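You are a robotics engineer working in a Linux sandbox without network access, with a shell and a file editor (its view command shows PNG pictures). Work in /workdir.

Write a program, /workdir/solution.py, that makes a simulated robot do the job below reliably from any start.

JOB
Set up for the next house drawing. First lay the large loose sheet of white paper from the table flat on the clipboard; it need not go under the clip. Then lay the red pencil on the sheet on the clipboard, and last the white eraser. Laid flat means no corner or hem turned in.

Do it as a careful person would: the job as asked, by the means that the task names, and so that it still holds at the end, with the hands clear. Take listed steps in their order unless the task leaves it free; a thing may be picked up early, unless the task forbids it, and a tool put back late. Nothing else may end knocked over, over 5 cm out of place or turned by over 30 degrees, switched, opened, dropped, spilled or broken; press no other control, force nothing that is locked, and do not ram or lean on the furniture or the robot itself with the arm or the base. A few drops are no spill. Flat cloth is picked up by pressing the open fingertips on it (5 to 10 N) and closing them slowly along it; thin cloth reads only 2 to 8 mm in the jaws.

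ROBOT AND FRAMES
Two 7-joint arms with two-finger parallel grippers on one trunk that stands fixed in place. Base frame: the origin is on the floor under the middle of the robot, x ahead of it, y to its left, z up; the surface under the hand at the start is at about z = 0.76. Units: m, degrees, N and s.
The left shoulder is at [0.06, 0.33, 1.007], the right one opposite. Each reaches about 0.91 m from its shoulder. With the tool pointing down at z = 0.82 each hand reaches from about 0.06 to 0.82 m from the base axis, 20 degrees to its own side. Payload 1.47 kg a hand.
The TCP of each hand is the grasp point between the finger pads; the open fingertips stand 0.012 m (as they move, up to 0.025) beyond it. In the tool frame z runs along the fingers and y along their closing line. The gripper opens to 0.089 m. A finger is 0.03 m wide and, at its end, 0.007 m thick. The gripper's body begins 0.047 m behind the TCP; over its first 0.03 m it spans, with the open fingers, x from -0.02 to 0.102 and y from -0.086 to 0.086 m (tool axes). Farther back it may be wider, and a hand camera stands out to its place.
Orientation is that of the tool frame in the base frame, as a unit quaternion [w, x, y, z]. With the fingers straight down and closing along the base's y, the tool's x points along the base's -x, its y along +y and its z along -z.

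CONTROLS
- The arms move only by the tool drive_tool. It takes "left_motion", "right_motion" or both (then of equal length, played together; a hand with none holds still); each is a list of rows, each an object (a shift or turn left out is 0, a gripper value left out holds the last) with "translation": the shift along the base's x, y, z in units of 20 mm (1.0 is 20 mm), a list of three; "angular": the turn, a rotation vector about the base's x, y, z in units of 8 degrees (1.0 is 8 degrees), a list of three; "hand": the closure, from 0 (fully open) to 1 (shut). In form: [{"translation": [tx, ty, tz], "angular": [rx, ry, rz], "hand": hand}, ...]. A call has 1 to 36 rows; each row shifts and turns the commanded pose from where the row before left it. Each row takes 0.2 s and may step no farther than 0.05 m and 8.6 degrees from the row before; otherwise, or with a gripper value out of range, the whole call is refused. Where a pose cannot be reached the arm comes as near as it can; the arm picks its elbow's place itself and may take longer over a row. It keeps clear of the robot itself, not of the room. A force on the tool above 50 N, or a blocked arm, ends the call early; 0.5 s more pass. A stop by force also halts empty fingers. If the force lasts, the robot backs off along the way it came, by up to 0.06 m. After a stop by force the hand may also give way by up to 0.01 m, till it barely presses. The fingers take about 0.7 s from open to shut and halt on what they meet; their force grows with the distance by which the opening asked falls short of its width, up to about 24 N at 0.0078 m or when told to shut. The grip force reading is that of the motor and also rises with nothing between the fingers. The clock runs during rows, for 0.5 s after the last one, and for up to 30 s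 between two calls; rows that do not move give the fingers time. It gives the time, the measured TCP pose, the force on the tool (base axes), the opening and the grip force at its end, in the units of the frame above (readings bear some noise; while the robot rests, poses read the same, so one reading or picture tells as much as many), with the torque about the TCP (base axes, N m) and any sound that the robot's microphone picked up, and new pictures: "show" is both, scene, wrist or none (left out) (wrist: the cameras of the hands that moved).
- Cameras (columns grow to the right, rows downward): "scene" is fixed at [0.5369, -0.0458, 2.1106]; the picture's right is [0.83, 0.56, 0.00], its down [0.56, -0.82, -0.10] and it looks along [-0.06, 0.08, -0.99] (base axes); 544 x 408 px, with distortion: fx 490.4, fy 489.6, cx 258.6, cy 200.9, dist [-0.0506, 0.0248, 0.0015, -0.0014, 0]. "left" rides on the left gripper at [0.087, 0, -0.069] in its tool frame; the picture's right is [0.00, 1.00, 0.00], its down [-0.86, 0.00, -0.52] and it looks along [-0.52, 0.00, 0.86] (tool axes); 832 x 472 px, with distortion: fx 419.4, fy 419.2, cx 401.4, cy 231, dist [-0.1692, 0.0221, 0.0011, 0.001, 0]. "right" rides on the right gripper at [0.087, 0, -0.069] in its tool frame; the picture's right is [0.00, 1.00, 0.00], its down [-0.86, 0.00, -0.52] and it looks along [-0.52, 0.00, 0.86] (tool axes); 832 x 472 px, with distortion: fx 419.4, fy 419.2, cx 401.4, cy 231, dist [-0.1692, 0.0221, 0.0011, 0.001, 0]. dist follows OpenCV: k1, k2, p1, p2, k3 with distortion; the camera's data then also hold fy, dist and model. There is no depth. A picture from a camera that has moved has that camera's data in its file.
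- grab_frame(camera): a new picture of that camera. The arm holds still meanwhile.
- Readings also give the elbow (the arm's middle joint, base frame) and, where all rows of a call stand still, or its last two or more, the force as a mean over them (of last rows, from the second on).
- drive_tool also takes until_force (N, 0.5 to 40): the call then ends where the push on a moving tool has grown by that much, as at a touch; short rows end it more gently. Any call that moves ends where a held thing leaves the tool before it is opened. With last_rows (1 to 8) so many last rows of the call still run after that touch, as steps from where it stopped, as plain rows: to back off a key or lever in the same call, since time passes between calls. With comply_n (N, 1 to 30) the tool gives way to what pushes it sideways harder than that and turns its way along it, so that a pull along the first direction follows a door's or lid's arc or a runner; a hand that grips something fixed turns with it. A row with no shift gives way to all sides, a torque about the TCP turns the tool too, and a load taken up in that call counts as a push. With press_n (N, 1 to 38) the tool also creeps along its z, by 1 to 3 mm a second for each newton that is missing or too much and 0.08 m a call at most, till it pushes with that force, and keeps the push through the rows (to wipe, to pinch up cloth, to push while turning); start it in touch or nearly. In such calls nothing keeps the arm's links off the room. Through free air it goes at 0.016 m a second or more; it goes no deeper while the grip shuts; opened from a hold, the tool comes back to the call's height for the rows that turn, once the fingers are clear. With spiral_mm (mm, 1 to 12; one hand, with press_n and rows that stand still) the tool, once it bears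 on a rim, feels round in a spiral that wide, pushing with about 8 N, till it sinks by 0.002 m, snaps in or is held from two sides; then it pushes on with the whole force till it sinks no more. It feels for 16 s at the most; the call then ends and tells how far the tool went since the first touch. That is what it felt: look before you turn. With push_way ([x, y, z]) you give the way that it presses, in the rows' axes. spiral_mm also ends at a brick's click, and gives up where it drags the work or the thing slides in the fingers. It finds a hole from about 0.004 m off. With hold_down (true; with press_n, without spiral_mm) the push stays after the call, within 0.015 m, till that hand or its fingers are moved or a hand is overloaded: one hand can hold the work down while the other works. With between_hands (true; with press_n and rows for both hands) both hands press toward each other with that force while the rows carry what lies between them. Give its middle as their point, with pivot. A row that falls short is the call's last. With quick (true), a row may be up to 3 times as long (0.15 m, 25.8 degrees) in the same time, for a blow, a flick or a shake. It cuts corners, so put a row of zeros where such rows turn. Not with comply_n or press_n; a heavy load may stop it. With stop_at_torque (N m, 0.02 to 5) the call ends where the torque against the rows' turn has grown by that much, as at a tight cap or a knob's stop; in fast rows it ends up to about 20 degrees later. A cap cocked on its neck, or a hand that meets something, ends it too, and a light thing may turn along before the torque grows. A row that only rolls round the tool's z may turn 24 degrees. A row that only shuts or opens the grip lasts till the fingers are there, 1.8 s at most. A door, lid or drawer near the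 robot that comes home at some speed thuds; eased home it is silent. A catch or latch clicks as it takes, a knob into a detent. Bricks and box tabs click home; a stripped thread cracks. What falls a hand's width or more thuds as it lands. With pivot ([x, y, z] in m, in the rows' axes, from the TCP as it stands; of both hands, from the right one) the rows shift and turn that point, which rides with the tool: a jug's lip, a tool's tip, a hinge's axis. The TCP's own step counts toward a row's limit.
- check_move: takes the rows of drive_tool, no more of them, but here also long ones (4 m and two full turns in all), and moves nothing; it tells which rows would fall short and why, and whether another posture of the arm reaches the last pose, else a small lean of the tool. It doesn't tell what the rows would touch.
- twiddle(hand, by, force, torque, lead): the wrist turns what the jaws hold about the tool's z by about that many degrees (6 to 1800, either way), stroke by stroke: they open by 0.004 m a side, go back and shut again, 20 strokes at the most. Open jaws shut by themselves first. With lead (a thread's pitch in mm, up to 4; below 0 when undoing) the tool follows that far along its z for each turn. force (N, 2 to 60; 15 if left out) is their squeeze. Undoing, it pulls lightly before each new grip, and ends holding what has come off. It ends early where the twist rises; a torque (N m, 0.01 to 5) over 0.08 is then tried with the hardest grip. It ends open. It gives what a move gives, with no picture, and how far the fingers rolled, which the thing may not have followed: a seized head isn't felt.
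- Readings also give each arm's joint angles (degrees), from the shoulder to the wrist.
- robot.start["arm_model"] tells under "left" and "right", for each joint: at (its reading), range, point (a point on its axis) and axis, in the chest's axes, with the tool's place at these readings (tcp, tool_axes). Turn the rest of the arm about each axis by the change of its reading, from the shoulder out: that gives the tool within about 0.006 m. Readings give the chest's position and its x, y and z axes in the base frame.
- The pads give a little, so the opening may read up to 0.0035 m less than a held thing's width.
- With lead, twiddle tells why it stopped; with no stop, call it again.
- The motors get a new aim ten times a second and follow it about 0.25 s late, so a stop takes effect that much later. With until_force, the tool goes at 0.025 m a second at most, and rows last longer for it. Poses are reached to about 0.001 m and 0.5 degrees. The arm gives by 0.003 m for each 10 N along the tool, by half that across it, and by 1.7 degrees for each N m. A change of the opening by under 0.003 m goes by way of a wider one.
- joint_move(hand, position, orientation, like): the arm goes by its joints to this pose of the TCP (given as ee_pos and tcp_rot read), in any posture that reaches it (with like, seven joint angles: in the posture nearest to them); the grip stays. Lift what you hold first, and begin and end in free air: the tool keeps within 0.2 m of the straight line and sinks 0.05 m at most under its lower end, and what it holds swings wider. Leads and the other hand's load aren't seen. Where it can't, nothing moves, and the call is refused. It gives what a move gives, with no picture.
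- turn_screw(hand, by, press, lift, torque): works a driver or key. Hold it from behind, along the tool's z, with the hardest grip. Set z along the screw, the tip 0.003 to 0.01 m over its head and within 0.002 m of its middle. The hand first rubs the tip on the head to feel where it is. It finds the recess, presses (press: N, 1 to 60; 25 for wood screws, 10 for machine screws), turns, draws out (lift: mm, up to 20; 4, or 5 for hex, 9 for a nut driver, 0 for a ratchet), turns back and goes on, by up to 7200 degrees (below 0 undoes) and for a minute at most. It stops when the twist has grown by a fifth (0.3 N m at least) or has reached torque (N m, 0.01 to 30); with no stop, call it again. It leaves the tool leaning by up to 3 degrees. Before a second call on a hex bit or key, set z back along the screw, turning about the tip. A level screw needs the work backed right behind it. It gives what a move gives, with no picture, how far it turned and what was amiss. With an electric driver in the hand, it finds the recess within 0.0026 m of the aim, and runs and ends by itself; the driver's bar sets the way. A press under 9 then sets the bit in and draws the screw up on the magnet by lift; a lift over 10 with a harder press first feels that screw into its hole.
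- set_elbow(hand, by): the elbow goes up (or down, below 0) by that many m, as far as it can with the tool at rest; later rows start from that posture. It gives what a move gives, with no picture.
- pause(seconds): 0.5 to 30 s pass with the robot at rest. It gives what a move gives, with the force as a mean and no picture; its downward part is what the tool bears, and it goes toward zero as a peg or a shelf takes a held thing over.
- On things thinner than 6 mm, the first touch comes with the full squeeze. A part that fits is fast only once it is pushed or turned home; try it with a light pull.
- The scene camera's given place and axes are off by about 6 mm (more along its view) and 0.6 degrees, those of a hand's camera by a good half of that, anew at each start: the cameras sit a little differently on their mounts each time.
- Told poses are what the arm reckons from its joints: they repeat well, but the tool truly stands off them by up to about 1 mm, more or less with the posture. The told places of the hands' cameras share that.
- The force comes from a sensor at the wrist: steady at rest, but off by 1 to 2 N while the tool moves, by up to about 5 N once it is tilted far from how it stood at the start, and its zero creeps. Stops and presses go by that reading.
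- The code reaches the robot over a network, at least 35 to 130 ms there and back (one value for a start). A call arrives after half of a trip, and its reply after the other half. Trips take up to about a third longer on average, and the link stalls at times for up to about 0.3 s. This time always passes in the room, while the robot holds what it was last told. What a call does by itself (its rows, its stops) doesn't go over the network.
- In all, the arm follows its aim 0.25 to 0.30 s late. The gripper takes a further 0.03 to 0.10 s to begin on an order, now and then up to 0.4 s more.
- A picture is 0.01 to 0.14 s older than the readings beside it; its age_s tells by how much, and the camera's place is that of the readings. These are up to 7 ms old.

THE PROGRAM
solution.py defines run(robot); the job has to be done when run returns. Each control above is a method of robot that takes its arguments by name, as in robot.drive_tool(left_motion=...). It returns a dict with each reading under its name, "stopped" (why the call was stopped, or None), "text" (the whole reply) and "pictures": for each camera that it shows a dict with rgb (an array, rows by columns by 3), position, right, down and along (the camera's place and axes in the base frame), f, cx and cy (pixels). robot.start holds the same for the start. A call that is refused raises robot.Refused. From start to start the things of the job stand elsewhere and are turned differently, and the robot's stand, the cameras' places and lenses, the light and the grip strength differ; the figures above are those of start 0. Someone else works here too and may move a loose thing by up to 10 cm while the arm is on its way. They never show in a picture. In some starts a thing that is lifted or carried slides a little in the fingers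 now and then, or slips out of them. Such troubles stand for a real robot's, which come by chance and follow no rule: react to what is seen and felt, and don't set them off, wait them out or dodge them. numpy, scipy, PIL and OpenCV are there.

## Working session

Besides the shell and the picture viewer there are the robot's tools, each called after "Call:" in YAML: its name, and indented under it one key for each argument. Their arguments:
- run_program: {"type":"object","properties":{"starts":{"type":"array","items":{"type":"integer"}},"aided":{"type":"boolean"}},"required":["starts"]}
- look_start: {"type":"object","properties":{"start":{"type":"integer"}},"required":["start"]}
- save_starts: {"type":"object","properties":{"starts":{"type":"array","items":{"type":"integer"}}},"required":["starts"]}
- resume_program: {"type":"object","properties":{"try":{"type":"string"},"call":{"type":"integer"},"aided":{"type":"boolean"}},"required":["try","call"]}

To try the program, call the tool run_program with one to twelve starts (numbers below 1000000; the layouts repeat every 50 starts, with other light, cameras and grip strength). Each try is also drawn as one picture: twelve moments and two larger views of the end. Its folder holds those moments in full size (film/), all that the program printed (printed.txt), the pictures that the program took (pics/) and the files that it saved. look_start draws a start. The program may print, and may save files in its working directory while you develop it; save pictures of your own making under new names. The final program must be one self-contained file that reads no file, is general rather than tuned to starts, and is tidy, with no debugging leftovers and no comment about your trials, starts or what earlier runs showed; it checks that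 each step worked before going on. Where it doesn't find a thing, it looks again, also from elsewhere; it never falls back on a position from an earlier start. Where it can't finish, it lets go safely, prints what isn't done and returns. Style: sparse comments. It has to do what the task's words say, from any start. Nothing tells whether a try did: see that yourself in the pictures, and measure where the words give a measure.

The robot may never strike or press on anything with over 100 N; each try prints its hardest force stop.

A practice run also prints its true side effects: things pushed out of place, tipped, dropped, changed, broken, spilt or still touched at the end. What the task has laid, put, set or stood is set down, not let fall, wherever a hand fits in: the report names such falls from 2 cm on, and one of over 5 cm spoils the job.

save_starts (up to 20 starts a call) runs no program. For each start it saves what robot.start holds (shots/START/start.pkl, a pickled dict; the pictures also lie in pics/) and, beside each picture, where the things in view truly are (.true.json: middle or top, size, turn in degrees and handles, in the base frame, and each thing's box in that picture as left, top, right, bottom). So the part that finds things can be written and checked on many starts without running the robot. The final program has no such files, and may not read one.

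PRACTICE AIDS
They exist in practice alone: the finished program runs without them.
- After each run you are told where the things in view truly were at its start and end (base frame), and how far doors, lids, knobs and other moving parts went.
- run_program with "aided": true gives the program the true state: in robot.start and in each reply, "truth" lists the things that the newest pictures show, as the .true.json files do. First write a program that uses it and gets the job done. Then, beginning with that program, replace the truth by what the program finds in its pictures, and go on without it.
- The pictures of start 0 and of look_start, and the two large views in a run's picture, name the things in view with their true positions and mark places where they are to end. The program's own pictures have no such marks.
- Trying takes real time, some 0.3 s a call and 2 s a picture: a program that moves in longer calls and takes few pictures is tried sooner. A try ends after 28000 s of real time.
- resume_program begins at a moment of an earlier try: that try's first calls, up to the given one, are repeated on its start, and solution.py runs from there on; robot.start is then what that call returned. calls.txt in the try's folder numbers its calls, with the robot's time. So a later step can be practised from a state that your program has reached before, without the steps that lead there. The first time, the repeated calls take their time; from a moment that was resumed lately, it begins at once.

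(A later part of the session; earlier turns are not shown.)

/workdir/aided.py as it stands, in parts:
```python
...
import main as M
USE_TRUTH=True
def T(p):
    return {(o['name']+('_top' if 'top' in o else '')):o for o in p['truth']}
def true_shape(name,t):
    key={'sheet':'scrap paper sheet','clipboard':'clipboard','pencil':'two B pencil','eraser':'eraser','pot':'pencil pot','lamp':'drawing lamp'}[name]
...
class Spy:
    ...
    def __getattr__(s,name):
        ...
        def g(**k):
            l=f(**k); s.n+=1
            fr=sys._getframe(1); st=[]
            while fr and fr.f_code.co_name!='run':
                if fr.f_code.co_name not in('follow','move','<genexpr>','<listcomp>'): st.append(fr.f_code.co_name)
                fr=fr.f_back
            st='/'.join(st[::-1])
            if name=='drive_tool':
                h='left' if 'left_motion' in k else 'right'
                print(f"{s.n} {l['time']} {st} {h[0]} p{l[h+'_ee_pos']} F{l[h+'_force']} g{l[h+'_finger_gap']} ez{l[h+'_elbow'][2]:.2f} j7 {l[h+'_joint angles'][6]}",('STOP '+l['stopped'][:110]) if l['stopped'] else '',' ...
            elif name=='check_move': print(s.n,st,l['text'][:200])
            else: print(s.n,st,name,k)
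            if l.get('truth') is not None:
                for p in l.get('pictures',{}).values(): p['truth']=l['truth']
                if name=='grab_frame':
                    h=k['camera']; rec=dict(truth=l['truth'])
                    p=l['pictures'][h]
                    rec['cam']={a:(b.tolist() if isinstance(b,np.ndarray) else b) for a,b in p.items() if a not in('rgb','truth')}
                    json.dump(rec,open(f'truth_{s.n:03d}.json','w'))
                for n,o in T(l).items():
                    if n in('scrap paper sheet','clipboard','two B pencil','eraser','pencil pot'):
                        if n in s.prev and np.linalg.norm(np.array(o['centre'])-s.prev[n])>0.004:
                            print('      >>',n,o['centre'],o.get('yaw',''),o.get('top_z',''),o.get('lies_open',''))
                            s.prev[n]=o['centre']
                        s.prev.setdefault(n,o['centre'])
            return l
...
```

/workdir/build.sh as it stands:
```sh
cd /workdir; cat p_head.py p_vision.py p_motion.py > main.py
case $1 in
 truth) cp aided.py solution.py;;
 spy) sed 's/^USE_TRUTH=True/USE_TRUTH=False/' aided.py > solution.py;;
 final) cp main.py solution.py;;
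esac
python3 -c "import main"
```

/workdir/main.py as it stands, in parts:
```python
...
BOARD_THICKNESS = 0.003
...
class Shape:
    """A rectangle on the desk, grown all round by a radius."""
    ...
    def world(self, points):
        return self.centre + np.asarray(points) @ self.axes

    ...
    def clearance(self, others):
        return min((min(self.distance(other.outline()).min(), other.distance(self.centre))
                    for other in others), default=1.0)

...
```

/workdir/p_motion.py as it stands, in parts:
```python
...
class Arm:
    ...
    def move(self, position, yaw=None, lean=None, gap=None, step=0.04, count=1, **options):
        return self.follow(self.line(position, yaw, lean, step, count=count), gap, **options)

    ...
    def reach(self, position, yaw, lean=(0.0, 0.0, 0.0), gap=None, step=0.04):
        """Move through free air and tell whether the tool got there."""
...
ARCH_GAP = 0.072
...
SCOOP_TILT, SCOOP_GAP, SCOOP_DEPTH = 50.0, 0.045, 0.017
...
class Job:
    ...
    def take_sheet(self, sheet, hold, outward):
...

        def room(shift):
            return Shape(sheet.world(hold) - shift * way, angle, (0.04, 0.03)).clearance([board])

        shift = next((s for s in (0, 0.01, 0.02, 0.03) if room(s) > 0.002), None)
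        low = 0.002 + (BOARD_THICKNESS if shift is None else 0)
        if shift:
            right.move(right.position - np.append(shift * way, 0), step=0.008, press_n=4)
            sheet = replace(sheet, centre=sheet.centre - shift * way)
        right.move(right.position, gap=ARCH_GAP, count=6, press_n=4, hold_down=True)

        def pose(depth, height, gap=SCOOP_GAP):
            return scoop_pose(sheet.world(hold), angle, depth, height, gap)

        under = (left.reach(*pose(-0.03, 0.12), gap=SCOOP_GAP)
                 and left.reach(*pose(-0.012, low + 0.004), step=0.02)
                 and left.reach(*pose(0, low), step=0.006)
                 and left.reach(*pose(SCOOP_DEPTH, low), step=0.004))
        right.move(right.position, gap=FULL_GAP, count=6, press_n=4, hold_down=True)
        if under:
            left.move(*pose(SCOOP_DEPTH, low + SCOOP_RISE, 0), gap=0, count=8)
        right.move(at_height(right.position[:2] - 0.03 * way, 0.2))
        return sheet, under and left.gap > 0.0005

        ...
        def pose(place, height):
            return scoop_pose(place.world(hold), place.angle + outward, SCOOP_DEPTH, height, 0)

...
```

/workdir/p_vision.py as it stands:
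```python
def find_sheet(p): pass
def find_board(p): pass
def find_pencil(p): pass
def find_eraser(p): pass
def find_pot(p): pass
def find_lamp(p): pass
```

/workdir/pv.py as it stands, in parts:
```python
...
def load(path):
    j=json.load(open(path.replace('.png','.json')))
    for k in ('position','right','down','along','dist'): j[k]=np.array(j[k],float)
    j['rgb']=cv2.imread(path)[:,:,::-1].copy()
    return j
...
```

View /workdir/runs/012_start2/film.png

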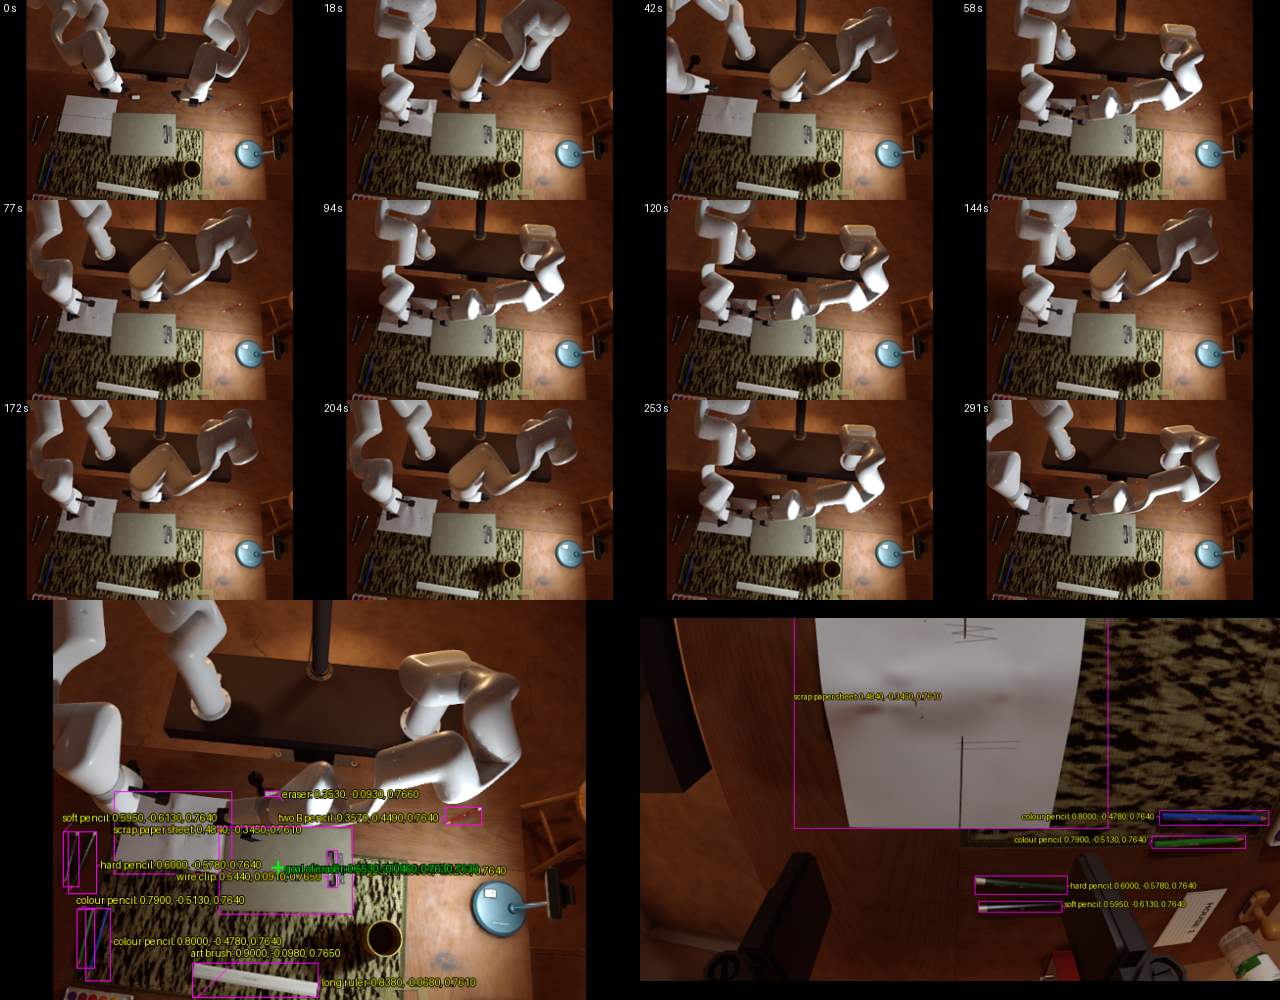

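```bash
cd /workdir && cut -c1-150 runs/012_start0/printed.txt | sed -n 11,60p | grep -v grab; echo; cut -c1-150 runs/012_start3/printed.txt | sed -n 11,50p | grep -v grab; sed -n 14,24p runs/012_start2/calls.txt | cut -c1-200
```

```text
11 13.0 lay_sheet/carry_sheet/take_sheet/press_on_sheet/reach r p[0.4309, -0.2411, 0.9094] F[-0.6, -0.1, -0.1] g0.0889 ez1.27 j7 -48.9   
12 14.5 lay_sheet/carry_sheet/take_sheet/press_on_sheet/reach r p[0.4292, -0.2406, 0.7872] F[0.1, 0.3, 0.5] g0.0889 ez1.28 j7 -48.6   
13 16.3 lay_sheet/carry_sheet/take_sheet/press_on_sheet/touch r p[0.43, -0.2412, 0.7733] F[-0.1, -0.3, 0.4] g0.0889 ez1.27 j7 -46.3 STOP stopped in ro
14 17.4 lay_sheet/carry_sheet/take_sheet/press_on_sheet r p[0.4302, -0.2411, 0.7731] F[-0.8, -0.8, 3.6] g0.0889 ez1.27 j7 -46.4   
15 18.6 lay_sheet/carry_sheet/take_sheet r p[0.4308, -0.2603, 0.7729] F[-0.4, 1.3, 5.4] g0.0891 ez1.27 j7 -49.2   
      >> scrap paper sheet [0.431, -0.259, 0.76]  0.76 1.0
16 20.8 lay_sheet/carry_sheet/take_sheet r p[0.4297, -0.2606, 0.7794] F[-0.8, 0.2, 4.6] g0.0724 ez1.28 j7 -50.4   
      >> scrap paper sheet [0.429, -0.26, 0.767]  0.785 0.96
17 23.0 lay_sheet/carry_sheet/take_sheet/reach l p[0.4316, -0.0767, 0.9195] F[-0.4, 0.0, 0.0] g0.0449 ez1.22 j7 -152.0   
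18 24.9 lay_sheet/carry_sheet/take_sheet/reach l p[0.4331, -0.0941, 0.8045] F[0.4, 0.4, -0.2] g0.0449 ez1.15 j7 -154.1   
19 26.2 lay_sheet/carry_sheet/take_sheet/reach l p[0.4319, -0.1065, 0.8014] F[-0.1, -0.1, -0.3] g0.0449 ez1.15 j7 -152.8   
20 27.8 lay_sheet/carry_sheet/take_sheet/reach l p[0.4313, -0.1243, 0.8008] F[0.1, 0.2, -0.2] g0.0449 ez1.15 j7 -152.0   
21 29.9 lay_sheet/carry_sheet/take_sheet r p[0.4299, -0.2613, 0.7732] F[-0.2, -0.1, 1.6] g0.0889 ez1.27 j7 -49.5   
      >> scrap paper sheet [0.431, -0.261, 0.762]  0.78 1.0
22 32.3 lay_sheet/carry_sheet/take_sheet l p[0.4313, -0.1096, 0.7921] F[-0.7, -1.6, 0.1] g0.0015 ez1.14 j7 -153.1   
23 34.0 lay_sheet/carry_sheet/take_sheet r p[0.4293, -0.2914, 0.9586] F[-0.1, -0.3, 0.0] g0.0889 ez1.26 j7 -55.9   
      >> scrap paper sheet [0.432, -0.257, 0.763]  0.788 1.0
24 37.2 lay_sheet/carry_sheet r p[0.3793, -0.3198, 1.0605] F[-0.2, -0.2, -0.5] g0.0889 ez1.18 j7 -134.1   
25 38.5 lay_sheet/carry_sheet l p[0.4323, -0.108, 0.8267] F[-0.1, -0.1, -0.1] g0.0015 ez1.16 j7 -150.3   
      >> scrap paper sheet [0.432, -0.247, 0.772]  0.822 0.96
26 42.6 lay_sheet/carry_sheet l p[0.4708, 0.213, 0.8274] F[-0.3, 0.0, -0.2] g0.0015 ez1.08 j7 -162.6   
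      >> scrap paper sheet [0.475, 0.074, 0.774]  0.822 0.97
27 44.0 lay_sheet/carry_sheet l p[0.4712, 0.2121, 0.7951] F[-0.4, 0.5, -0.3] g0.0015 ez1.06 j7 -161.9   
      >> scrap paper sheet [0.473, 0.064, 0.766]  0.79 1.0
28 45.4 lay_sheet/carry_sheet l p[0.4717, 0.206, 0.8028] F[0.0, 0.1, -0.2] g0.02 ez1.06 j7 -160.7   
29 46.9 lay_sheet/carry_sheet l p[0.4719, 0.2365, 0.8067] F[0.0, 0.2, 0.0] g0.02 ez1.06 j7 -163.7   
30 48.4 lay_sheet/carry_sheet/rise l p[0.4719, 0.2367, 0.92] F[-0.2, 0.3, 0.0] g0.02 ez1.09 j7 -157.3   
31 50.7 lay_sheet/locate/look/look l p[0.4534, 0.0616, 1.1079] F[0.3, 0.4, -0.2] g0.0889 ez1.24 j7 -126.1   
33 51.8 lay_sheet/locate/look/look l p[0.4524, 0.0844, 1.107] F[0.3, -0.1, -0.2] g0.0889 ez1.25 j7 -128.3   
35 54.4 lay_item/pick/locate/look/look l p[0.461, 0.2792, 1.1087] F[0.4, 0.2, 0.0] g0.0889 ez1.26 j7 -147.0   
37 lay_item/pick/choose_grasp/can_reach every row is in reach
38 56.5 lay_item/pick/reach l p[0.4795, 0.3457, 0.8997] F[0.0, 0.3, 0.3] g0.0889 ez1.22 j7 -138.8   
40 58.7 lay_item/pick l p[0.478, 0.3468, 0.88] F[-0.1, -0.1, 0.2] g0.0319 ez1.22 j7 -138.7   
41 59.8 lay_item/pick/reach l p[0.4784, 0.3461, 0.8033] F[0.2, 0.3, -0.1] g0.0319 ez1.21 j7 -133.8   
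      >> two B pencil [0.517, 0.389, 0.764] -171.0  
42 61.8 lay_item/pick/touch l p[0.4794, 0.3462, 0.7848] F[0.3, 0.3, 0.0] g0.0323 ez1.20 j7 -132.3 STOP stopped in row 7 (left hand): the force on the 
      >> two B pencil [0.536, 0.41, 0.764] -171.0  
43 62.7 lay_item/pick l p[0.4793, 0.3459, 0.7858] F[0.1, 0.1, 0.0] g0.0323 ez1.20 j7 -132.4   
44 64.2 lay_item/pick l p[0.4794, 0.346, 0.7858] F[0.1, 0.0, 0.0] g0.0 ez1.20 j7 -132.5   
45 66.0 lay_item/pick l p[0.4794, 0.346, 0.7858] F[0.1, 0.2, -0.1] g0.0319 ez1.20 j7 -132.5   
46 67.5 lay_item/pick/rise l p[0.4792, 0.3464, 0.9007] F[0.2, 0.0, -0.3] g0.0319 ez1.22 j7 -139.0   
47 68.3 lay_item/pick/locate/look/look/rise l p[0.4792, 0.3465, 0.9097] F[0.3, 0.0, 0.0] g0.0319 ez1.23 j7 -139.4   
48 70.2 lay_item/pick/locate/look/look l p[0.4618, 0.2796, 1.1081] F[0.2, 0.0, -0.3] g0.0889 ez1.26 j7 -148.4   
50 71.2 lay_item/pick/locate/look/look l p[0.472, 0.2796, 1.1162] F[0.7, 0.4, -0.3] g0.0889 ez1.26 j7 -148.5   

11 11.5 lay_sheet/carry_sheet/take_sheet/press_on_sheet/reach r p[0.5312, -0.3916, 0.9095] F[0.2, -0.4, -0.4] g0.0888 ez1.20 j7 -59.5   
12 13.0 lay_sheet/carry_sheet/take_sheet/press_on_sheet/reach r p[0.5297, -0.3905, 0.7869] F[0.9, 0.5, 0.1] g0.0888 ez1.16 j7 -53.7   
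13 14.8 lay_sheet/carry_sheet/take_sheet/press_on_sheet/touch r p[0.5301, -0.3912, 0.7729] F[0.5, -0.1, 0.0] g0.0888 ez1.15 j7 -53.1 STOP stopped in r
14 15.8 lay_sheet/carry_sheet/take_sheet/press_on_sheet r p[0.5306, -0.391, 0.7728] F[-1.1, -0.6, 6.1] g0.0893 ez1.15 j7 -53.1   
15 17.0 lay_sheet/carry_sheet/take_sheet r p[0.5304, -0.4105, 0.7729] F[0.6, 1.1, 3.7] g0.0888 ez1.15 j7 -55.6   
      >> scrap paper sheet [0.531, -0.409, 0.76]  0.76 1.0
16 20.1 lay_sheet/carry_sheet/take_sheet r p[0.5306, -0.4113, 0.779] F[-0.2, 1.0, 5.1] g0.0717 ez1.16 j7 -56.3   
      >> scrap paper sheet [0.531, -0.41, 0.768]  0.785 0.95
17 22.4 lay_sheet/carry_sheet/take_sheet/reach l p[0.5329, -0.2257, 0.9167] F[2.5, 0.6, 0.9] g0.0451 ez1.20 j7 -175.0   
18 23.3 lay_sheet/carry_sheet/take_sheet/reach l p[0.5317, -0.2279, 0.9203] F[2.1, 0.0, 1.4] g0.0451 ez1.20 j7 -174.8   
19 25.1 lay_sheet/carry_sheet/take_sheet r p[0.5295, -0.4115, 0.7728] F[-0.1, -0.1, 2.2] g0.0888 ez1.15 j7 -56.0   
      >> scrap paper sheet [0.528, -0.41, 0.76]  0.762 1.0
20 26.7 lay_sheet/carry_sheet/take_sheet r p[0.5286, -0.4414, 0.9588] F[0.5, -0.1, -0.8] g0.0888 ez1.21 j7 -67.5   
21 29.9 lay_sheet/locate/look/look r p[0.4723, -0.4105, 1.1144] F[0.7, 0.0, -0.5] g0.0888 ez1.20 j7 -150.0   
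23 32.3 lay_sheet/locate/look/look l p[0.4703, 0.0003, 1.1129] F[0.4, 0.3, -0.5] g0.0885 ez1.26 j7 -140.0   
25 35.6 lay_sheet/carry_sheet/take_sheet/press_on_sheet/reach r p[0.5276, -0.411, 0.9103] F[0.3, 0.3, 0.3] g0.0888 ez1.20 j7 -62.3   
26 37.2 lay_sheet/carry_sheet/take_sheet/press_on_sheet/reach r p[0.5277, -0.4121, 0.787] F[0.4, 0.2, 0.0] g0.0888 ez1.16 j7 -57.4   
27 38.9 lay_sheet/carry_sheet/take_sheet/press_on_sheet/touch r p[0.5284, -0.4121, 0.7732] F[1.0, -0.4, 0.8] g0.0888 ez1.16 j7 -56.7 STOP stopped in r
28 40.0 lay_sheet/carry_sheet/take_sheet/press_on_sheet r p[0.5289, -0.4122, 0.773] F[-0.2, -0.1, 3.4] g0.0893 ez1.16 j7 -56.7   
29 42.0 lay_sheet/carry_sheet/take_sheet r p[0.529, -0.4113, 0.7793] F[0.1, -0.1, 5.6] g0.0708 ez1.16 j7 -56.9   
      >> scrap paper sheet [0.529, -0.409, 0.768]  0.785 0.95
30 45.0 lay_sheet/carry_sheet/take_sheet/reach l p[0.53, -0.2266, 0.921] F[1.8, 0.3, 1.3] g0.0451 ez1.20 j7 -171.5   
31 45.8 lay_sheet/carry_sheet/take_sheet/reach l p[0.5289, -0.2263, 0.9189] F[2.0, 0.0, 1.1] g0.0451 ez1.20 j7 -172.2   
32 48.4 lay_sheet/carry_sheet/take_sheet/reach l p[0.5282, -0.2436, 0.8042] F[2.0, 0.6, 1.3] g0.0451 ez1.11 j7 -161.5   
33 49.6 lay_sheet/carry_sheet/take_sheet/reach l p[0.5297, -0.2564, 0.8013] F[2.0, 0.4, 1.3] g0.0451 ez1.10 j7 -158.7   
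34 51.3 lay_sheet/carry_sheet/take_sheet/reach l p[0.528, -0.2734, 0.8004] F[2.0, 0.1, 1.4] g0.0451 ez1.09 j7 -156.8   
35 53.1 lay_sheet/carry_sheet/take_sheet r p[0.5282, -0.4123, 0.7731] F[-0.1, -0.1, 1.1] g0.0888 ez1.16 j7 -56.7   
      >> scrap paper sheet [0.528, -0.41, 0.762]  0.779 1.0
36 55.3 lay_sheet/carry_sheet/take_sheet l p[0.5286, -0.2603, 0.7915] F[2.2, -1.0, 1.5] g0.0017 ez1.09 j7 -158.1   
37 56.9 lay_sheet/carry_sheet/take_sheet r p[0.5278, -0.4419, 0.9578] F[0.5, 0.4, -0.3] g0.0888 ez1.21 j7 -68.4   
38 60.1 lay_sheet/carry_sheet r p[0.3801, -0.4428, 1.0606] F[0.6, -0.3, -0.1] g0.0888 ez1.14 j7 -147.9   
39 61.4 lay_sheet/carry_sheet l p[0.5291, -0.2584, 0.8273] F[1.8, 0.2, 0.9] g0.0017 ez1.11 j7 -155.5   
      >> scrap paper sheet [0.53, -0.396, 0.771]  0.822 0.96
40 65.4 lay_sheet/carry_sheet l p[0.5201, 0.0631, 0.8267] F[2.0, 0.1, 1.4] g0.0017 ez1.11 j7 -157.9   
      >> scrap paper sheet [0.522, -0.074, 0.773]  0.822 0.96
41 66.6 lay_sheet/carry_sheet l p[0.5217, 0.0626, 0.7953] F[1.4, 0.1, 1.2] g0.0017 ez1.10 j7 -159.0   
      >> scrap paper sheet [0.523, -0.085, 0.766]  0.79 0.99
42 68.0 lay_sheet/carry_sheet l p[0.5219, 0.0571, 0.8033] F[1.6, 0.3, 1.1] g0.0199 ez1.11 j7 -158.0   
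14 15.5 s drive_tool
15 17.8 s drive_tool
16 21.0 s drive_tool
17 23.6 s drive_tool
18 24.8 s drive_tool
19 26.4 s drive_tool
20 28.2 s drive_tool
21 30.4 s drive_tool
22 32.0 s drive_tool
23 33.4 s drive_tool
24 34.9 s drive_tool
```

```bash
cd /workdir && cat > lay.py <<'E'
import json,numpy as np,main as M,aided as A
for n in range(30):
    t={}
    for c in('scene','left','right'):
        j=json.load(open(f'shots/{n}/pics/000_{c}.true.json'))
        j=j if isinstance(j,list) else j.get('things',j)
        t.update(A.T({'truth':j}))
    s,b,p,e,pot=[A.true_shape(k,t) for k in('sheet','clipboard','pencil','eraser','pot')]
    print(n,'sheet',s.centre.round(2),'board',b.centre.round(2),b.angle,'gap %.3f'%s.clearance([b]),'er-sheet %.3f'%(e.clearance([s]) if e else 9),'er-board %.3f'%(e.clearance([b]) if e else 9),'pen-board %.3f'%(p.clearance([b]) if p else 9),'pot-board %.3f'%pot.clearance([b]))
E
python3 lay.py
```

```text
0 sheet [ 0.43 -0.24] board [0.47 0.08] -90.0 gap 0.001 er-sheet 0.180 er-board 0.063 pen-board 0.076 pot-board 0.008
1 sheet [ 0.48 -0.29] board [ 0.57 -0.  ] 166.0 gap 0.018 er-sheet 0.388 er-board 0.110 pen-board 0.039 pot-board 0.120
2 sheet [ 0.48 -0.34] board [ 0.55 -0.02] -85.0 gap -0.013 er-sheet 0.081 er-board 0.080 pen-board 0.256 pot-board 0.045
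3 sheet [ 0.53 -0.39] board [ 0.52 -0.06] -90.0 gap 0.001 er-sheet 0.493 er-board 0.157 pen-board 0.204 pot-board 0.008
4 sheet [ 0.48 -0.34] board [ 0.53 -0.04] 90.0 gap -0.018 er-sheet 0.187 er-board 0.123 pen-board 0.077 pot-board 0.027
5 sheet [ 0.43 -0.29] board [ 0.44 -0.01] 177.0 gap 0.010 er-sheet 0.281 er-board 0.032 pen-board 0.157 pot-board 0.119
6 sheet [ 0.58 -0.34] board [ 0.59 -0.  ] 168.0 gap 0.049 er-sheet 0.448 er-board 0.113 pen-board 0.130 pot-board 0.070
7 sheet [ 0.43 -0.34] board [ 0.46 -0.01] 0.0 gap 0.062 er-sheet 0.123 er-board 0.050 pen-board 0.075 pot-board 0.062
8 sheet [ 0.48 -0.29] board [0.53 0.04] -90.0 gap 0.002 er-sheet 0.186 er-board 0.090 pen-board 0.262 pot-board 0.008
9 sheet [ 0.43 -0.24] board [0.46 0.05] 16.0 gap -0.016 er-sheet 0.467 er-board 0.242 pen-board 0.127 pot-board 0.055
10 sheet [ 0.43 -0.24] board [0.46 0.09] -174.0 gap 0.046 er-sheet 0.380 er-board 0.094 pen-board 0.062 pot-board 0.048
11 sheet [ 0.48 -0.24] board [0.48 0.03] 4.0 gap -0.002 er-sheet 0.419 er-board 0.190 pen-board 0.103 pot-board 0.109
12 sheet [ 0.43 -0.24] board [0.54 0.08] 180.0 gap 0.057 er-sheet 0.395 er-board 0.156 pen-board 0.246 pot-board 0.098
13 sheet [ 0.43 -0.24] board [0.51 0.1 ] 178.0 gap 0.080 er-sheet 0.400 er-board 0.084 pen-board 0.166 pot-board 0.050
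14 sheet [ 0.43 -0.29] board [0.4  0.04] 179.0 gap 0.060 er-sheet 0.407 er-board 0.115 pen-board 0.046 pot-board 0.069
15 sheet [ 0.43 -0.34] board [ 0.39 -0.06] -175.0 gap 0.010 er-sheet 0.374 er-board 0.127 pen-board 0.190 pot-board 0.165
16 sheet [ 0.43 -0.34] board [ 0.48 -0.  ] 176.0 gap 0.071 er-sheet 0.097 er-board 0.023 pen-board 0.148 pot-board 0.058
17 sheet [ 0.43 -0.24] board [0.56 0.08] -178.0 gap 0.054 er-sheet 0.271 er-board 0.051 pen-board 0.129 pot-board 0.106
18 sheet [ 0.43 -0.29] board [ 0.51 -0.  ] -2.0 gap 0.021 er-sheet 0.276 er-board 0.107 pen-board 0.141 pot-board 0.108
19 sheet [ 0.43 -0.29] board [ 0.48 -0.01] 0.0 gap 0.017 er-sheet 0.365 er-board 0.115 pen-board 0.200 pot-board 0.107
20 sheet [ 0.43 -0.34] board [ 0.55 -0.  ] 4.0 gap 0.061 er-sheet 0.405 er-board 0.146 pen-board 0.127 pot-board 0.071
21 sheet [ 0.43 -0.24] board [0.41 0.02] -169.0 gap -0.020 er-sheet 0.387 er-board 0.178 pen-board 0.309 pot-board 0.106
22 sheet [ 0.43 -0.29] board [0.44 0.02] -4.0 gap 0.038 er-sheet 0.406 er-board 0.116 pen-board 0.037 pot-board 0.150
23 sheet [ 0.48 -0.29] board [0.59 0.05] 90.0 gap 0.016 er-sheet 0.271 er-board 0.030 pen-board 0.280 pot-board 0.023
24 sheet [ 0.43 -0.34] board [ 0.44 -0.07] -167.0 gap -0.024 er-sheet 0.389 er-board 0.185 pen-board 0.309 pot-board 0.087
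25 sheet [ 0.43 -0.29] board [0.54 0.01] 97.0 gap -0.033 er-sheet 0.130 er-board 0.039 pen-board 0.054 pot-board 0.045
26 sheet [ 0.43 -0.29] board [0.53 0.02] 82.0 gap -0.018 er-sheet 0.326 er-board 0.070 pen-board 0.167 pot-board 0.073
27 sheet [ 0.43 -0.29] board [0.5  0.08] -1.0 gap 0.105 er-sheet 0.062 er-board 0.057 pen-board 0.183 pot-board 0.023
28 sheet [ 0.43 -0.29] board [0.41 0.02] -179.0 gap 0.040 er-sheet 0.456 er-board 0.177 pen-board 0.084 pot-board 0.082
29 sheet [ 0.43 -0.34] board [0.39 0.02] 88.0 gap 0.035 er-sheet 0.220 er-board 0.039 pen-board 0.061 pot-board 0.024
```

```bash
cd /workdir && python3 - <<'E'
s=open('p_motion.py').read()
old=s[s.index("        def room(shift):\n            return Shape(sheet.world(hold) - shift"):s.index("        right.move(right.position, gap=ARCH_GAP")]
new='''        def finger(place):
            return Shape(place.world(hold), angle, (0.04, 0.03))

        # The sheet's end may lie under the clipboard, so it is drawn clear first.
        for shift in np.arange(0, 0.085, 0.005):
            place = replace(sheet, centre=sheet.centre - shift * way)
            if board.clearance([place, finger(place)]) > 0.006:
                sheet = place
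                if shift:
                    right.move(right.position - np.append(shift * way, 0), step=0.008, press_n=4)
                break
        low = 0.002 + (BOARD_THICKNESS if board.clearance([finger(sheet)]) < 0.004 else 0)
'''
s=s.replace(old,new)
s=s.replace("""        under = (left.reach(*pose(-0.03, 0.12), gap=SCOOP_GAP)
""","""        under = (left.move(*pose(-0.03, 0.12), gap=SCOOP_GAP)
""")
open('p_motion.py','w').write(s)
a=open('aided.py').read()
a=a.replace("USE_TRUTH=True\n","USE_TRUTH=True\nLOG=open('log.txt','w') if __name__!='aided' else None\ndef log(*a): print(*a,file=LOG,flush=True)\n",1)
a=a.replace("print(f\"{s.n}","log(f\"{s.n}").replace("print(s.n,","log(s.n,").replace("print('      >>'","log('      >>'")
open('aided.py','w').write(a)
E
sh build.sh truth; grep -n "LOG\|log(" aided.py | cut -c1-100
```

```text
5:LOG=open('log.txt','w') if __name__!='aided' else None
6:def log(*a): print(*a,file=LOG,flush=True)
33:                log(f"{s.n} {l['time']} {st} {h[0]} p{l[h+'_ee_pos']} F{l[h+'_force']} g{l[h+'_fi
34:            elif name=='check_move': log(s.n,st,l['text'][:200])
35:            else: log(s.n,st,name,k)
46:                            log('      >>',n,o['centre'],o.get('yaw',''),o.get('top_z',''),o.get(
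```

Call:
run_program:
  starts: [2,4,9,25,24,12]
  aided: true

```text
start 2: the program ran to its end; ended at 112 s after 76 calls; force stops 0; side effects: none; picture: runs/013_start2/film.png
truly, at the start (base frame, m): scrap paper sheet middle [0.484, -0.34, 0.76], its own corners [[0.38, -0.49, 0.76], [0.59, -0.488, 0.76], [0.587, -0.191, 0.76], [0.377, -0.193, 0.76]], 100% lying open; clipboard top [0.553, -0.046, 0.763], turned -85.0 degrees; two B pencil middle [0.357, 0.449, 0.764], turned -61.0 degrees; eraser middle [0.353, -0.093, 0.766], turned -83.0 degrees; wire clip middle [0.544, 0.092, 0.765], turned to -0.8 degrees (shut -1.0, open 75.0); clipboard middle [0.554, -0.022, 0.764], turned -85.0 degrees; pencil pot middle [0.707, 0.229, 0.81], turned -90.0 degrees; lamp head middle [0.6, 0.514, 1.061], turned to 0.0 degrees (shut -25.0, open 20.0); lamp switch middle [0.568, 0.507, 0.793], turned to 10.0 degrees (shut -10.0, open 10.0)
truly, at the end (base frame, m): scrap paper sheet middle [0.561, -0.045, 0.764], its own corners [[0.467, -0.201, 0.763], [0.677, -0.185, 0.763], [0.654, 0.111, 0.768], [0.445, 0.095, 0.77]], 100% lying open; clipboard top [0.554, -0.046, 0.763], turned -84.0 degrees; two B pencil middle [0.588, -0.042, 0.767], turned -85.0 degrees; eraser middle [0.523, -0.048, 0.769], turned -85.0 degrees; clipboard middle [0.555, -0.023, 0.764], turned -84.0 degrees; hard pencil middle [0.6, -0.578, 0.764], turned -8.0 degrees; soft pencil middle [0.595, -0.613, 0.764], turned 3.0 degrees
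truly, parts that move: wire clip turns from -1 (shut) to 75 (open) degrees: -0.8 at the start, -0.8 to -0.8 on the way, -0.8 at the end; lamp head turns from -25 (shut) to 20 (open) degrees: 0 at the start, 0 to 0 on the way, 0 at the end; lamp switch turns from -10 (shut) to 10 (open) degrees: 10 at the start, 10 to 10 on the way, 10 at the end; shavings drawer slides from 0 (shut) to 50 (open) mm: 0 at the start, 0 to 0 on the way, 0 at the end

start 4: the program ran to its end; ended at 137 s after 102 calls; force stops 0; side effects: none; picture: runs/013_start4/film.png
truly, at the start (base frame, m): scrap paper sheet middle [0.48, -0.34, 0.76], its own corners [[0.374, -0.488, 0.76], [0.583, -0.49, 0.76], [0.587, -0.193, 0.76], [0.377, -0.191, 0.76]], 100% lying open; clipboard top [0.538, -0.012, 0.763], turned 90.0 degrees; two B pencil middle [0.407, 0.232, 0.764], turned -11.0 degrees; eraser middle [0.273, -0.019, 0.766], turned 44.0 degrees; pencil pot middle [0.624, 0.207, 0.81], turned -90.0 degrees; wire clip middle [0.532, -0.15, 0.766], turned to -0.8 degrees (shut -1.0, open 75.0); clipboard middle [0.534, -0.035, 0.764], turned 90.0 degrees; lamp switch middle [0.568, 0.507, 0.793], turned to 10.0 degrees (shut -10.0, open 10.0); broad set square middle [0.79, 0.269, 0.761], turned -82.0 degrees
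truly, at the end (base frame, m): scrap paper sheet middle [0.532, 0.006, 0.763], its own corners [[0.43, -0.143, 0.763], [0.64, -0.14, 0.763], [0.635, 0.157, 0.763], [0.425, 0.153, 0.763]], 100% lying open; clipboard top [0.538, -0.012, 0.763], turned 90.0 degrees; two B pencil middle [0.407, 0.232, 0.764], turned -11.0 degrees; eraser middle [0.273, -0.019, 0.766], turned 44.0 degrees; clipboard middle [0.534, -0.035, 0.764], turned 90.0 degrees; wire clip middle [0.532, -0.15, 0.765], turned to -0.8 degrees (shut -1.0, open 75.0); pencil pot middle [0.624, 0.207, 0.81], turned -90.0 degrees; long ruler middle [0.755, -0.09, 0.761], turned 88.0 degrees; art brush middle [0.817, -0.12, 0.765], turned -87.0 degrees; ink pad middle [0.859, 0.09, 0.767], turned -90.0 degrees; hard pencil middle [0.517, -0.6, 0.764], turned -8.0 degrees; soft pencil middle [0.512, -0.635, 0.764], turned 3.0 degrees; broad set square middle [0.79, 0.269, 0.761], turned -82.0 degrees; sponge middle [0.917, -0.08, 0.776]; ink pad lid middle [0.932, 0.09, 0.777], turned to 172.0 degrees (shut 0.0, open 172.0)
truly, parts that move: wire clip turns from -1 (shut) to 75 (open) degrees: -0.8 at the start, -0.8 to -0.8 on the way, -0.8 at the end; lamp switch turns from -10 (shut) to 10 (open) degrees: 10 at the start, 10 to 10 on the way, 10 at the end; shavings drawer slides from 0 (shut) to 50 (open) mm: 0 at the start, 0 to 0 on the way, 0 at the end; ink pad lid turns from 0 (shut) to 172 (open) degrees: 172 at the start, 172 to 172 on the way, 172 at the end
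Not done: the sheet is not square on the clipboard

start 9: the program ran to its end; ended at 175 s after 128 calls; force stops 0; side effects: none; picture: runs/013_start9/film.png
truly, at the start (base frame, m): scrap paper sheet middle [0.428, -0.237, 0.76], its own corners [[0.319, -0.383, 0.76], [0.529, -0.388, 0.76], [0.537, -0.092, 0.76], [0.327, -0.086, 0.76]], 100% lying open; clipboard top [0.483, 0.055, 0.763], turned 16.0 degrees; two B pencil middle [0.414, 0.331, 0.764], turned -18.0 degrees; eraser middle [0.296, 0.401, 0.766], turned 142.0 degrees; lamp head middle [0.55, 0.614, 1.061], turned to 0.0 degrees (shut -25.0, open 20.0); wire clip middle [0.35, 0.021, 0.765], turned to -0.8 degrees (shut -1.0, open 75.0); pencil pot middle [0.592, 0.307, 0.81], turned -90.0 degrees; clipboard middle [0.46, 0.052, 0.764], turned 16.0 degrees; lamp switch middle [0.518, 0.607, 0.793], turned to 10.0 degrees (shut -10.0, open 10.0)
truly, at the end (base frame, m): scrap paper sheet middle [0.442, -0.277, 0.76], its own corners [[0.269, -0.22, 0.76], [0.331, -0.421, 0.76], [0.615, -0.333, 0.76], [0.553, -0.133, 0.76]], 100% lying open; clipboard top [0.494, 0.047, 0.763], turned 20.0 degrees; two B pencil middle [0.414, 0.331, 0.764], turned -18.0 degrees; eraser middle [0.296, 0.401, 0.766], turned 142.0 degrees; hard pencil middle [0.485, -0.5, 0.764], turned -8.0 degrees; soft pencil middle [0.48, -0.535, 0.764], turned 3.0 degrees; colour pencil middle [0.685, -0.4, 0.764], turned -2.0 degrees; colour pencil middle [0.675, -0.435, 0.764], turned 1.0 degrees; clipboard middle [0.47, 0.043, 0.764], turned 20.0 degrees; wire clip middle [0.362, 0.005, 0.765], turned to -0.8 degrees (shut -1.0, open 75.0); shavings drawer middle [0.616, -0.665, 0.781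], slid to 0.0 (shut 0.0, open 0.05); paint box middle [0.826, -0.36, 0.766], turned -90.0 degrees; long ruler middle [0.723, 0.01, 0.761], turned 88.0 degrees; pencil pot middle [0.592, 0.307, 0.81], turned -90.0 degrees
truly, parts that move: lamp head turns from -25 (shut) to 20 (open) degrees: 0 at the start, 0 to 0 on the way, 0 at the end; wire clip turns from -1 (shut) to 75 (open) degrees: -0.8 at the start, -0.8 to -0.8 on the way, -0.8 at the end; lamp switch turns from -10 (shut) to 10 (open) degrees: 10 at the start, 10 to 10 on the way, 10 at the end; shavings drawer slides from 0 (shut) to 50 (open) mm: 0 at the start, 0 to 0 on the way, 0 at the end; sharpener crank turns from 0 (shut) to 360 (open) degrees: 0 at the start, 0 to 0 on the way, 0 at the end
Not done: the sheet is not square on the clipboard

start 25: the program ran to its end; ended at 145 s after 110 calls; force stops 0; side effects: none; picture: runs/013_start25/film.png
truly, at the start (base frame, m): scrap paper sheet middle [0.43, -0.289, 0.76], its own corners [[0.323, -0.436, 0.76], [0.533, -0.439, 0.76], [0.538, -0.142, 0.76], [0.328, -0.139, 0.76]], 100% lying open; clipboard top [0.543, 0.037, 0.763], turned 97.0 degrees; two B pencil middle [0.474, 0.273, 0.764], turned 42.0 degrees; eraser middle [0.365, 0.003, 0.766], turned -8.0 degrees; wire clip middle [0.555, -0.101, 0.766], turned to -0.8 degrees (shut -1.0, open 75.0); clipboard middle [0.542, 0.013, 0.764], turned 97.0 degrees; lamp head middle [0.55, 0.564, 1.061], turned to 0.0 degrees (shut -25.0, open 20.0); pencil pot middle [0.657, 0.283, 0.81], turned -90.0 degrees
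truly, at the end (base frame, m): scrap paper sheet middle [0.536, 0.051, 0.764], its own corners [[0.453, -0.11, 0.763], [0.661, -0.08, 0.763], [0.619, 0.213, 0.763], [0.411, 0.183, 0.763]], 100% lying open; clipboard top [0.544, 0.036, 0.763], turned 97.0 degrees; two B pencil middle [0.474, 0.273, 0.764], turned 42.0 degrees; eraser middle [0.365, 0.003, 0.766], turned -8.0 degrees; clipboard middle [0.543, 0.012, 0.764], turned 97.0 degrees; wire clip middle [0.557, -0.102, 0.765], turned to -0.8 degrees (shut -1.0, open 75.0); long ruler middle [0.788, -0.014, 0.761], turned 88.0 degrees; pencil pot middle [0.657, 0.283, 0.81], turned -90.0 degrees; art brush middle [0.85, -0.044, 0.765], turned -87.0 degrees; hard pencil middle [0.55, -0.524, 0.764], turned -8.0 degrees; soft pencil middle [0.545, -0.559, 0.764], turned 3.0 degrees; ink pad middle [0.892, 0.166, 0.767], turned -90.0 degrees; sponge middle [0.95, -0.004, 0.776]; broad set square middle [0.823, 0.345, 0.761], turned -82.0 degrees
truly, parts that move: wire clip turns from -1 (shut) to 75 (open) degrees: -0.8 at the start, -0.8 to -0.8 on the way, -0.8 at the end; lamp head turns from -25 (shut) to 20 (open) degrees: 0 at the start, 0 to 0 on the way, 0 at the end; shavings drawer slides from 0 (shut) to 50 (open) mm: 0 at the start, 0 to 0 on the way, 0 at the end; lamp switch turns from -10 (shut) to 10 (open) degrees: 10 at the start, 10 to 10 on the way, 10 at the end; ink pad lid turns from 0 (shut) to 172 (open) degrees: 172 at the start, 172 to 172 on the way, 172 at the end
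Not done: the sheet is not square on the clipboard

start 24: the program ran to its end; ended at 67 s after 50 calls; force stops 0; side effects: none; picture: runs/013_start24/film.png
truly, at the start (base frame, m): scrap paper sheet middle [0.426, -0.336, 0.76], its own corners [[0.315, -0.48, 0.76], [0.525, -0.489, 0.76], [0.538, -0.192, 0.76], [0.328, -0.184, 0.76]], 100% lying open; clipboard top [0.417, -0.072, 0.763], turned -167.0 degrees; two B pencil middle [0.206, 0.375, 0.764], turned 100.0 degrees; eraser middle [0.289, 0.227, 0.766], turned -59.0 degrees; clipboard middle [0.441, -0.07, 0.764], turned -167.0 degrees; wire clip middle [0.553, -0.046, 0.765], turned to -0.8 degrees (shut -1.0, open 75.0); pencil pot middle [0.554, 0.207, 0.81], turned -90.0 degrees; lamp head middle [0.55, 0.514, 1.061], turned to 0.0 degrees (shut -25.0, open 20.0); long ruler middle [0.685, -0.09, 0.761], turned 88.0 degrees; art brush middle [0.747, -0.12, 0.765], turned -87.0 degrees
truly, at the end (base frame, m): scrap paper sheet middle [0.434, -0.09, 0.764], its own corners [[0.608, -0.144, 0.769], [0.542, 0.056, 0.769], [0.26, -0.037, 0.763], [0.326, -0.236, 0.763]], 100% lying open; clipboard top [0.43, -0.086, 0.763], turned -163.0 degrees; two B pencil middle [0.206, 0.375, 0.764], turned 100.0 degrees; eraser middle [0.289, 0.227, 0.766], turned -59.0 degrees; hard pencil middle [0.447, -0.6, 0.764], turned -8.0 degrees; soft pencil middle [0.442, -0.635, 0.764], turned 3.0 degrees; lamp head middle [0.55, 0.514, 1.061], turned to 0.0 degrees (shut -25.0, open 20.0); colour pencil middle [0.637, -0.535, 0.764], turned 1.0 degrees; colour pencil middle [0.684, -0.463, 0.764], turned -40.0 degrees; pencil pot middle [0.554, 0.207, 0.81], turned -90.0 degrees
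truly, parts that move: wire clip turns from -1 (shut) to 75 (open) degrees: -0.8 at the start, -0.8 to -0.8 on the way, -0.8 at the end; lamp head turns from -25 (shut) to 20 (open) degrees: 0 at the start, 0 to 0 on the way, 0 at the end; lamp switch turns from -10 (shut) to 10 (open) degrees: 10 at the start, 10 to 10 on the way, 10 at the end; paint box lid turns from 0 (shut) to 172 (open) degrees: 172 at the start, 172 to 172 on the way, 172 at the end; shavings drawer slides from 0 (shut) to 50 (open) mm: 0 at the start, 0 to 0 on the way, 0 at the end; sharpener crank turns from 0 (shut) to 360 (open) degrees: 0 at the start, 0 to 0 on the way, 0 at the end
Not done: the pencil is out of reach

start 12: the program ran to its end; ended at 120 s after 84 calls; force stops 0; side effects: none; picture: runs/013_start12/film.png
truly, at the start (base frame, m): scrap paper sheet middle [0.43, -0.24, 0.76], its own corners [[0.323, -0.387, 0.76], [0.533, -0.39, 0.76], [0.537, -0.093, 0.76], [0.327, -0.09, 0.76]], 100% lying open; clipboard top [0.518, 0.086, 0.763], turned 180.0 degrees; two B pencil middle [0.514, 0.491, 0.764], turned 134.0 degrees; eraser middle [0.239, 0.319, 0.766], turned 85.0 degrees; lamp head middle [0.55, 0.614, 1.061], turned to 0.0 degrees (shut -25.0, open 20.0); clipboard middle [0.541, 0.082, 0.764], turned 180.0 degrees; pencil pot middle [0.657, 0.337, 0.81], turned -90.0 degrees; lamp switch middle [0.518, 0.607, 0.793], turned to 10.0 degrees (shut -10.0, open 10.0); wire clip middle [0.656, 0.08, 0.765], turned to -0.8 degrees (shut -1.0, open 75.0); drawing lamp middle [0.55, 0.635, 0.922], turned -90.0 degrees; broad set square middle [0.823, 0.399, 0.761], turned -82.0 degrees; long ruler middle [0.788, 0.04, 0.761], turned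 88.0 degrees
truly, at the end (base frame, m): scrap paper sheet middle [0.518, 0.076, 0.764], its own corners [[0.372, 0.184, 0.763], [0.367, -0.025, 0.763], [0.664, -0.033, 0.767], [0.668, 0.177, 0.77]], 100% lying open; clipboard top [0.518, 0.086, 0.763], turned 180.0 degrees; two B pencil middle [0.516, 0.045, 0.767], turned -1.0 degrees; eraser middle [0.52, 0.116, 0.769], turned 0.0 degrees; clipboard middle [0.541, 0.082, 0.764], turned 180.0 degrees; hard pencil middle [0.55, -0.47, 0.764], turned -8.0 degrees; soft pencil middle [0.545, -0.505, 0.764], turned 3.0 degrees; pencil pot middle [0.657, 0.337, 0.81], turned -90.0 degrees
truly, parts that move: lamp head turns from -25 (shut) to 20 (open) degrees: 0 at the start, 0 to 0 on the way, 0 at the end; lamp switch turns from -10 (shut) to 10 (open) degrees: 10 at the start, 10 to 10 on the way, 10 at the end; wire clip turns from -1 (shut) to 75 (open) degrees: -0.8 at the start, -0.8 to -0.8 on the way, -0.8 at the end; shavings drawer slides from 0 (shut) to 50 (open) mm: 0 at the start, 0 to 0 on the way, 0 at the end; ink pad lid turns from 0 (shut) to 172 (open) degrees: 172 at the start, 172 to 172 on the way, 172 at the end
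```

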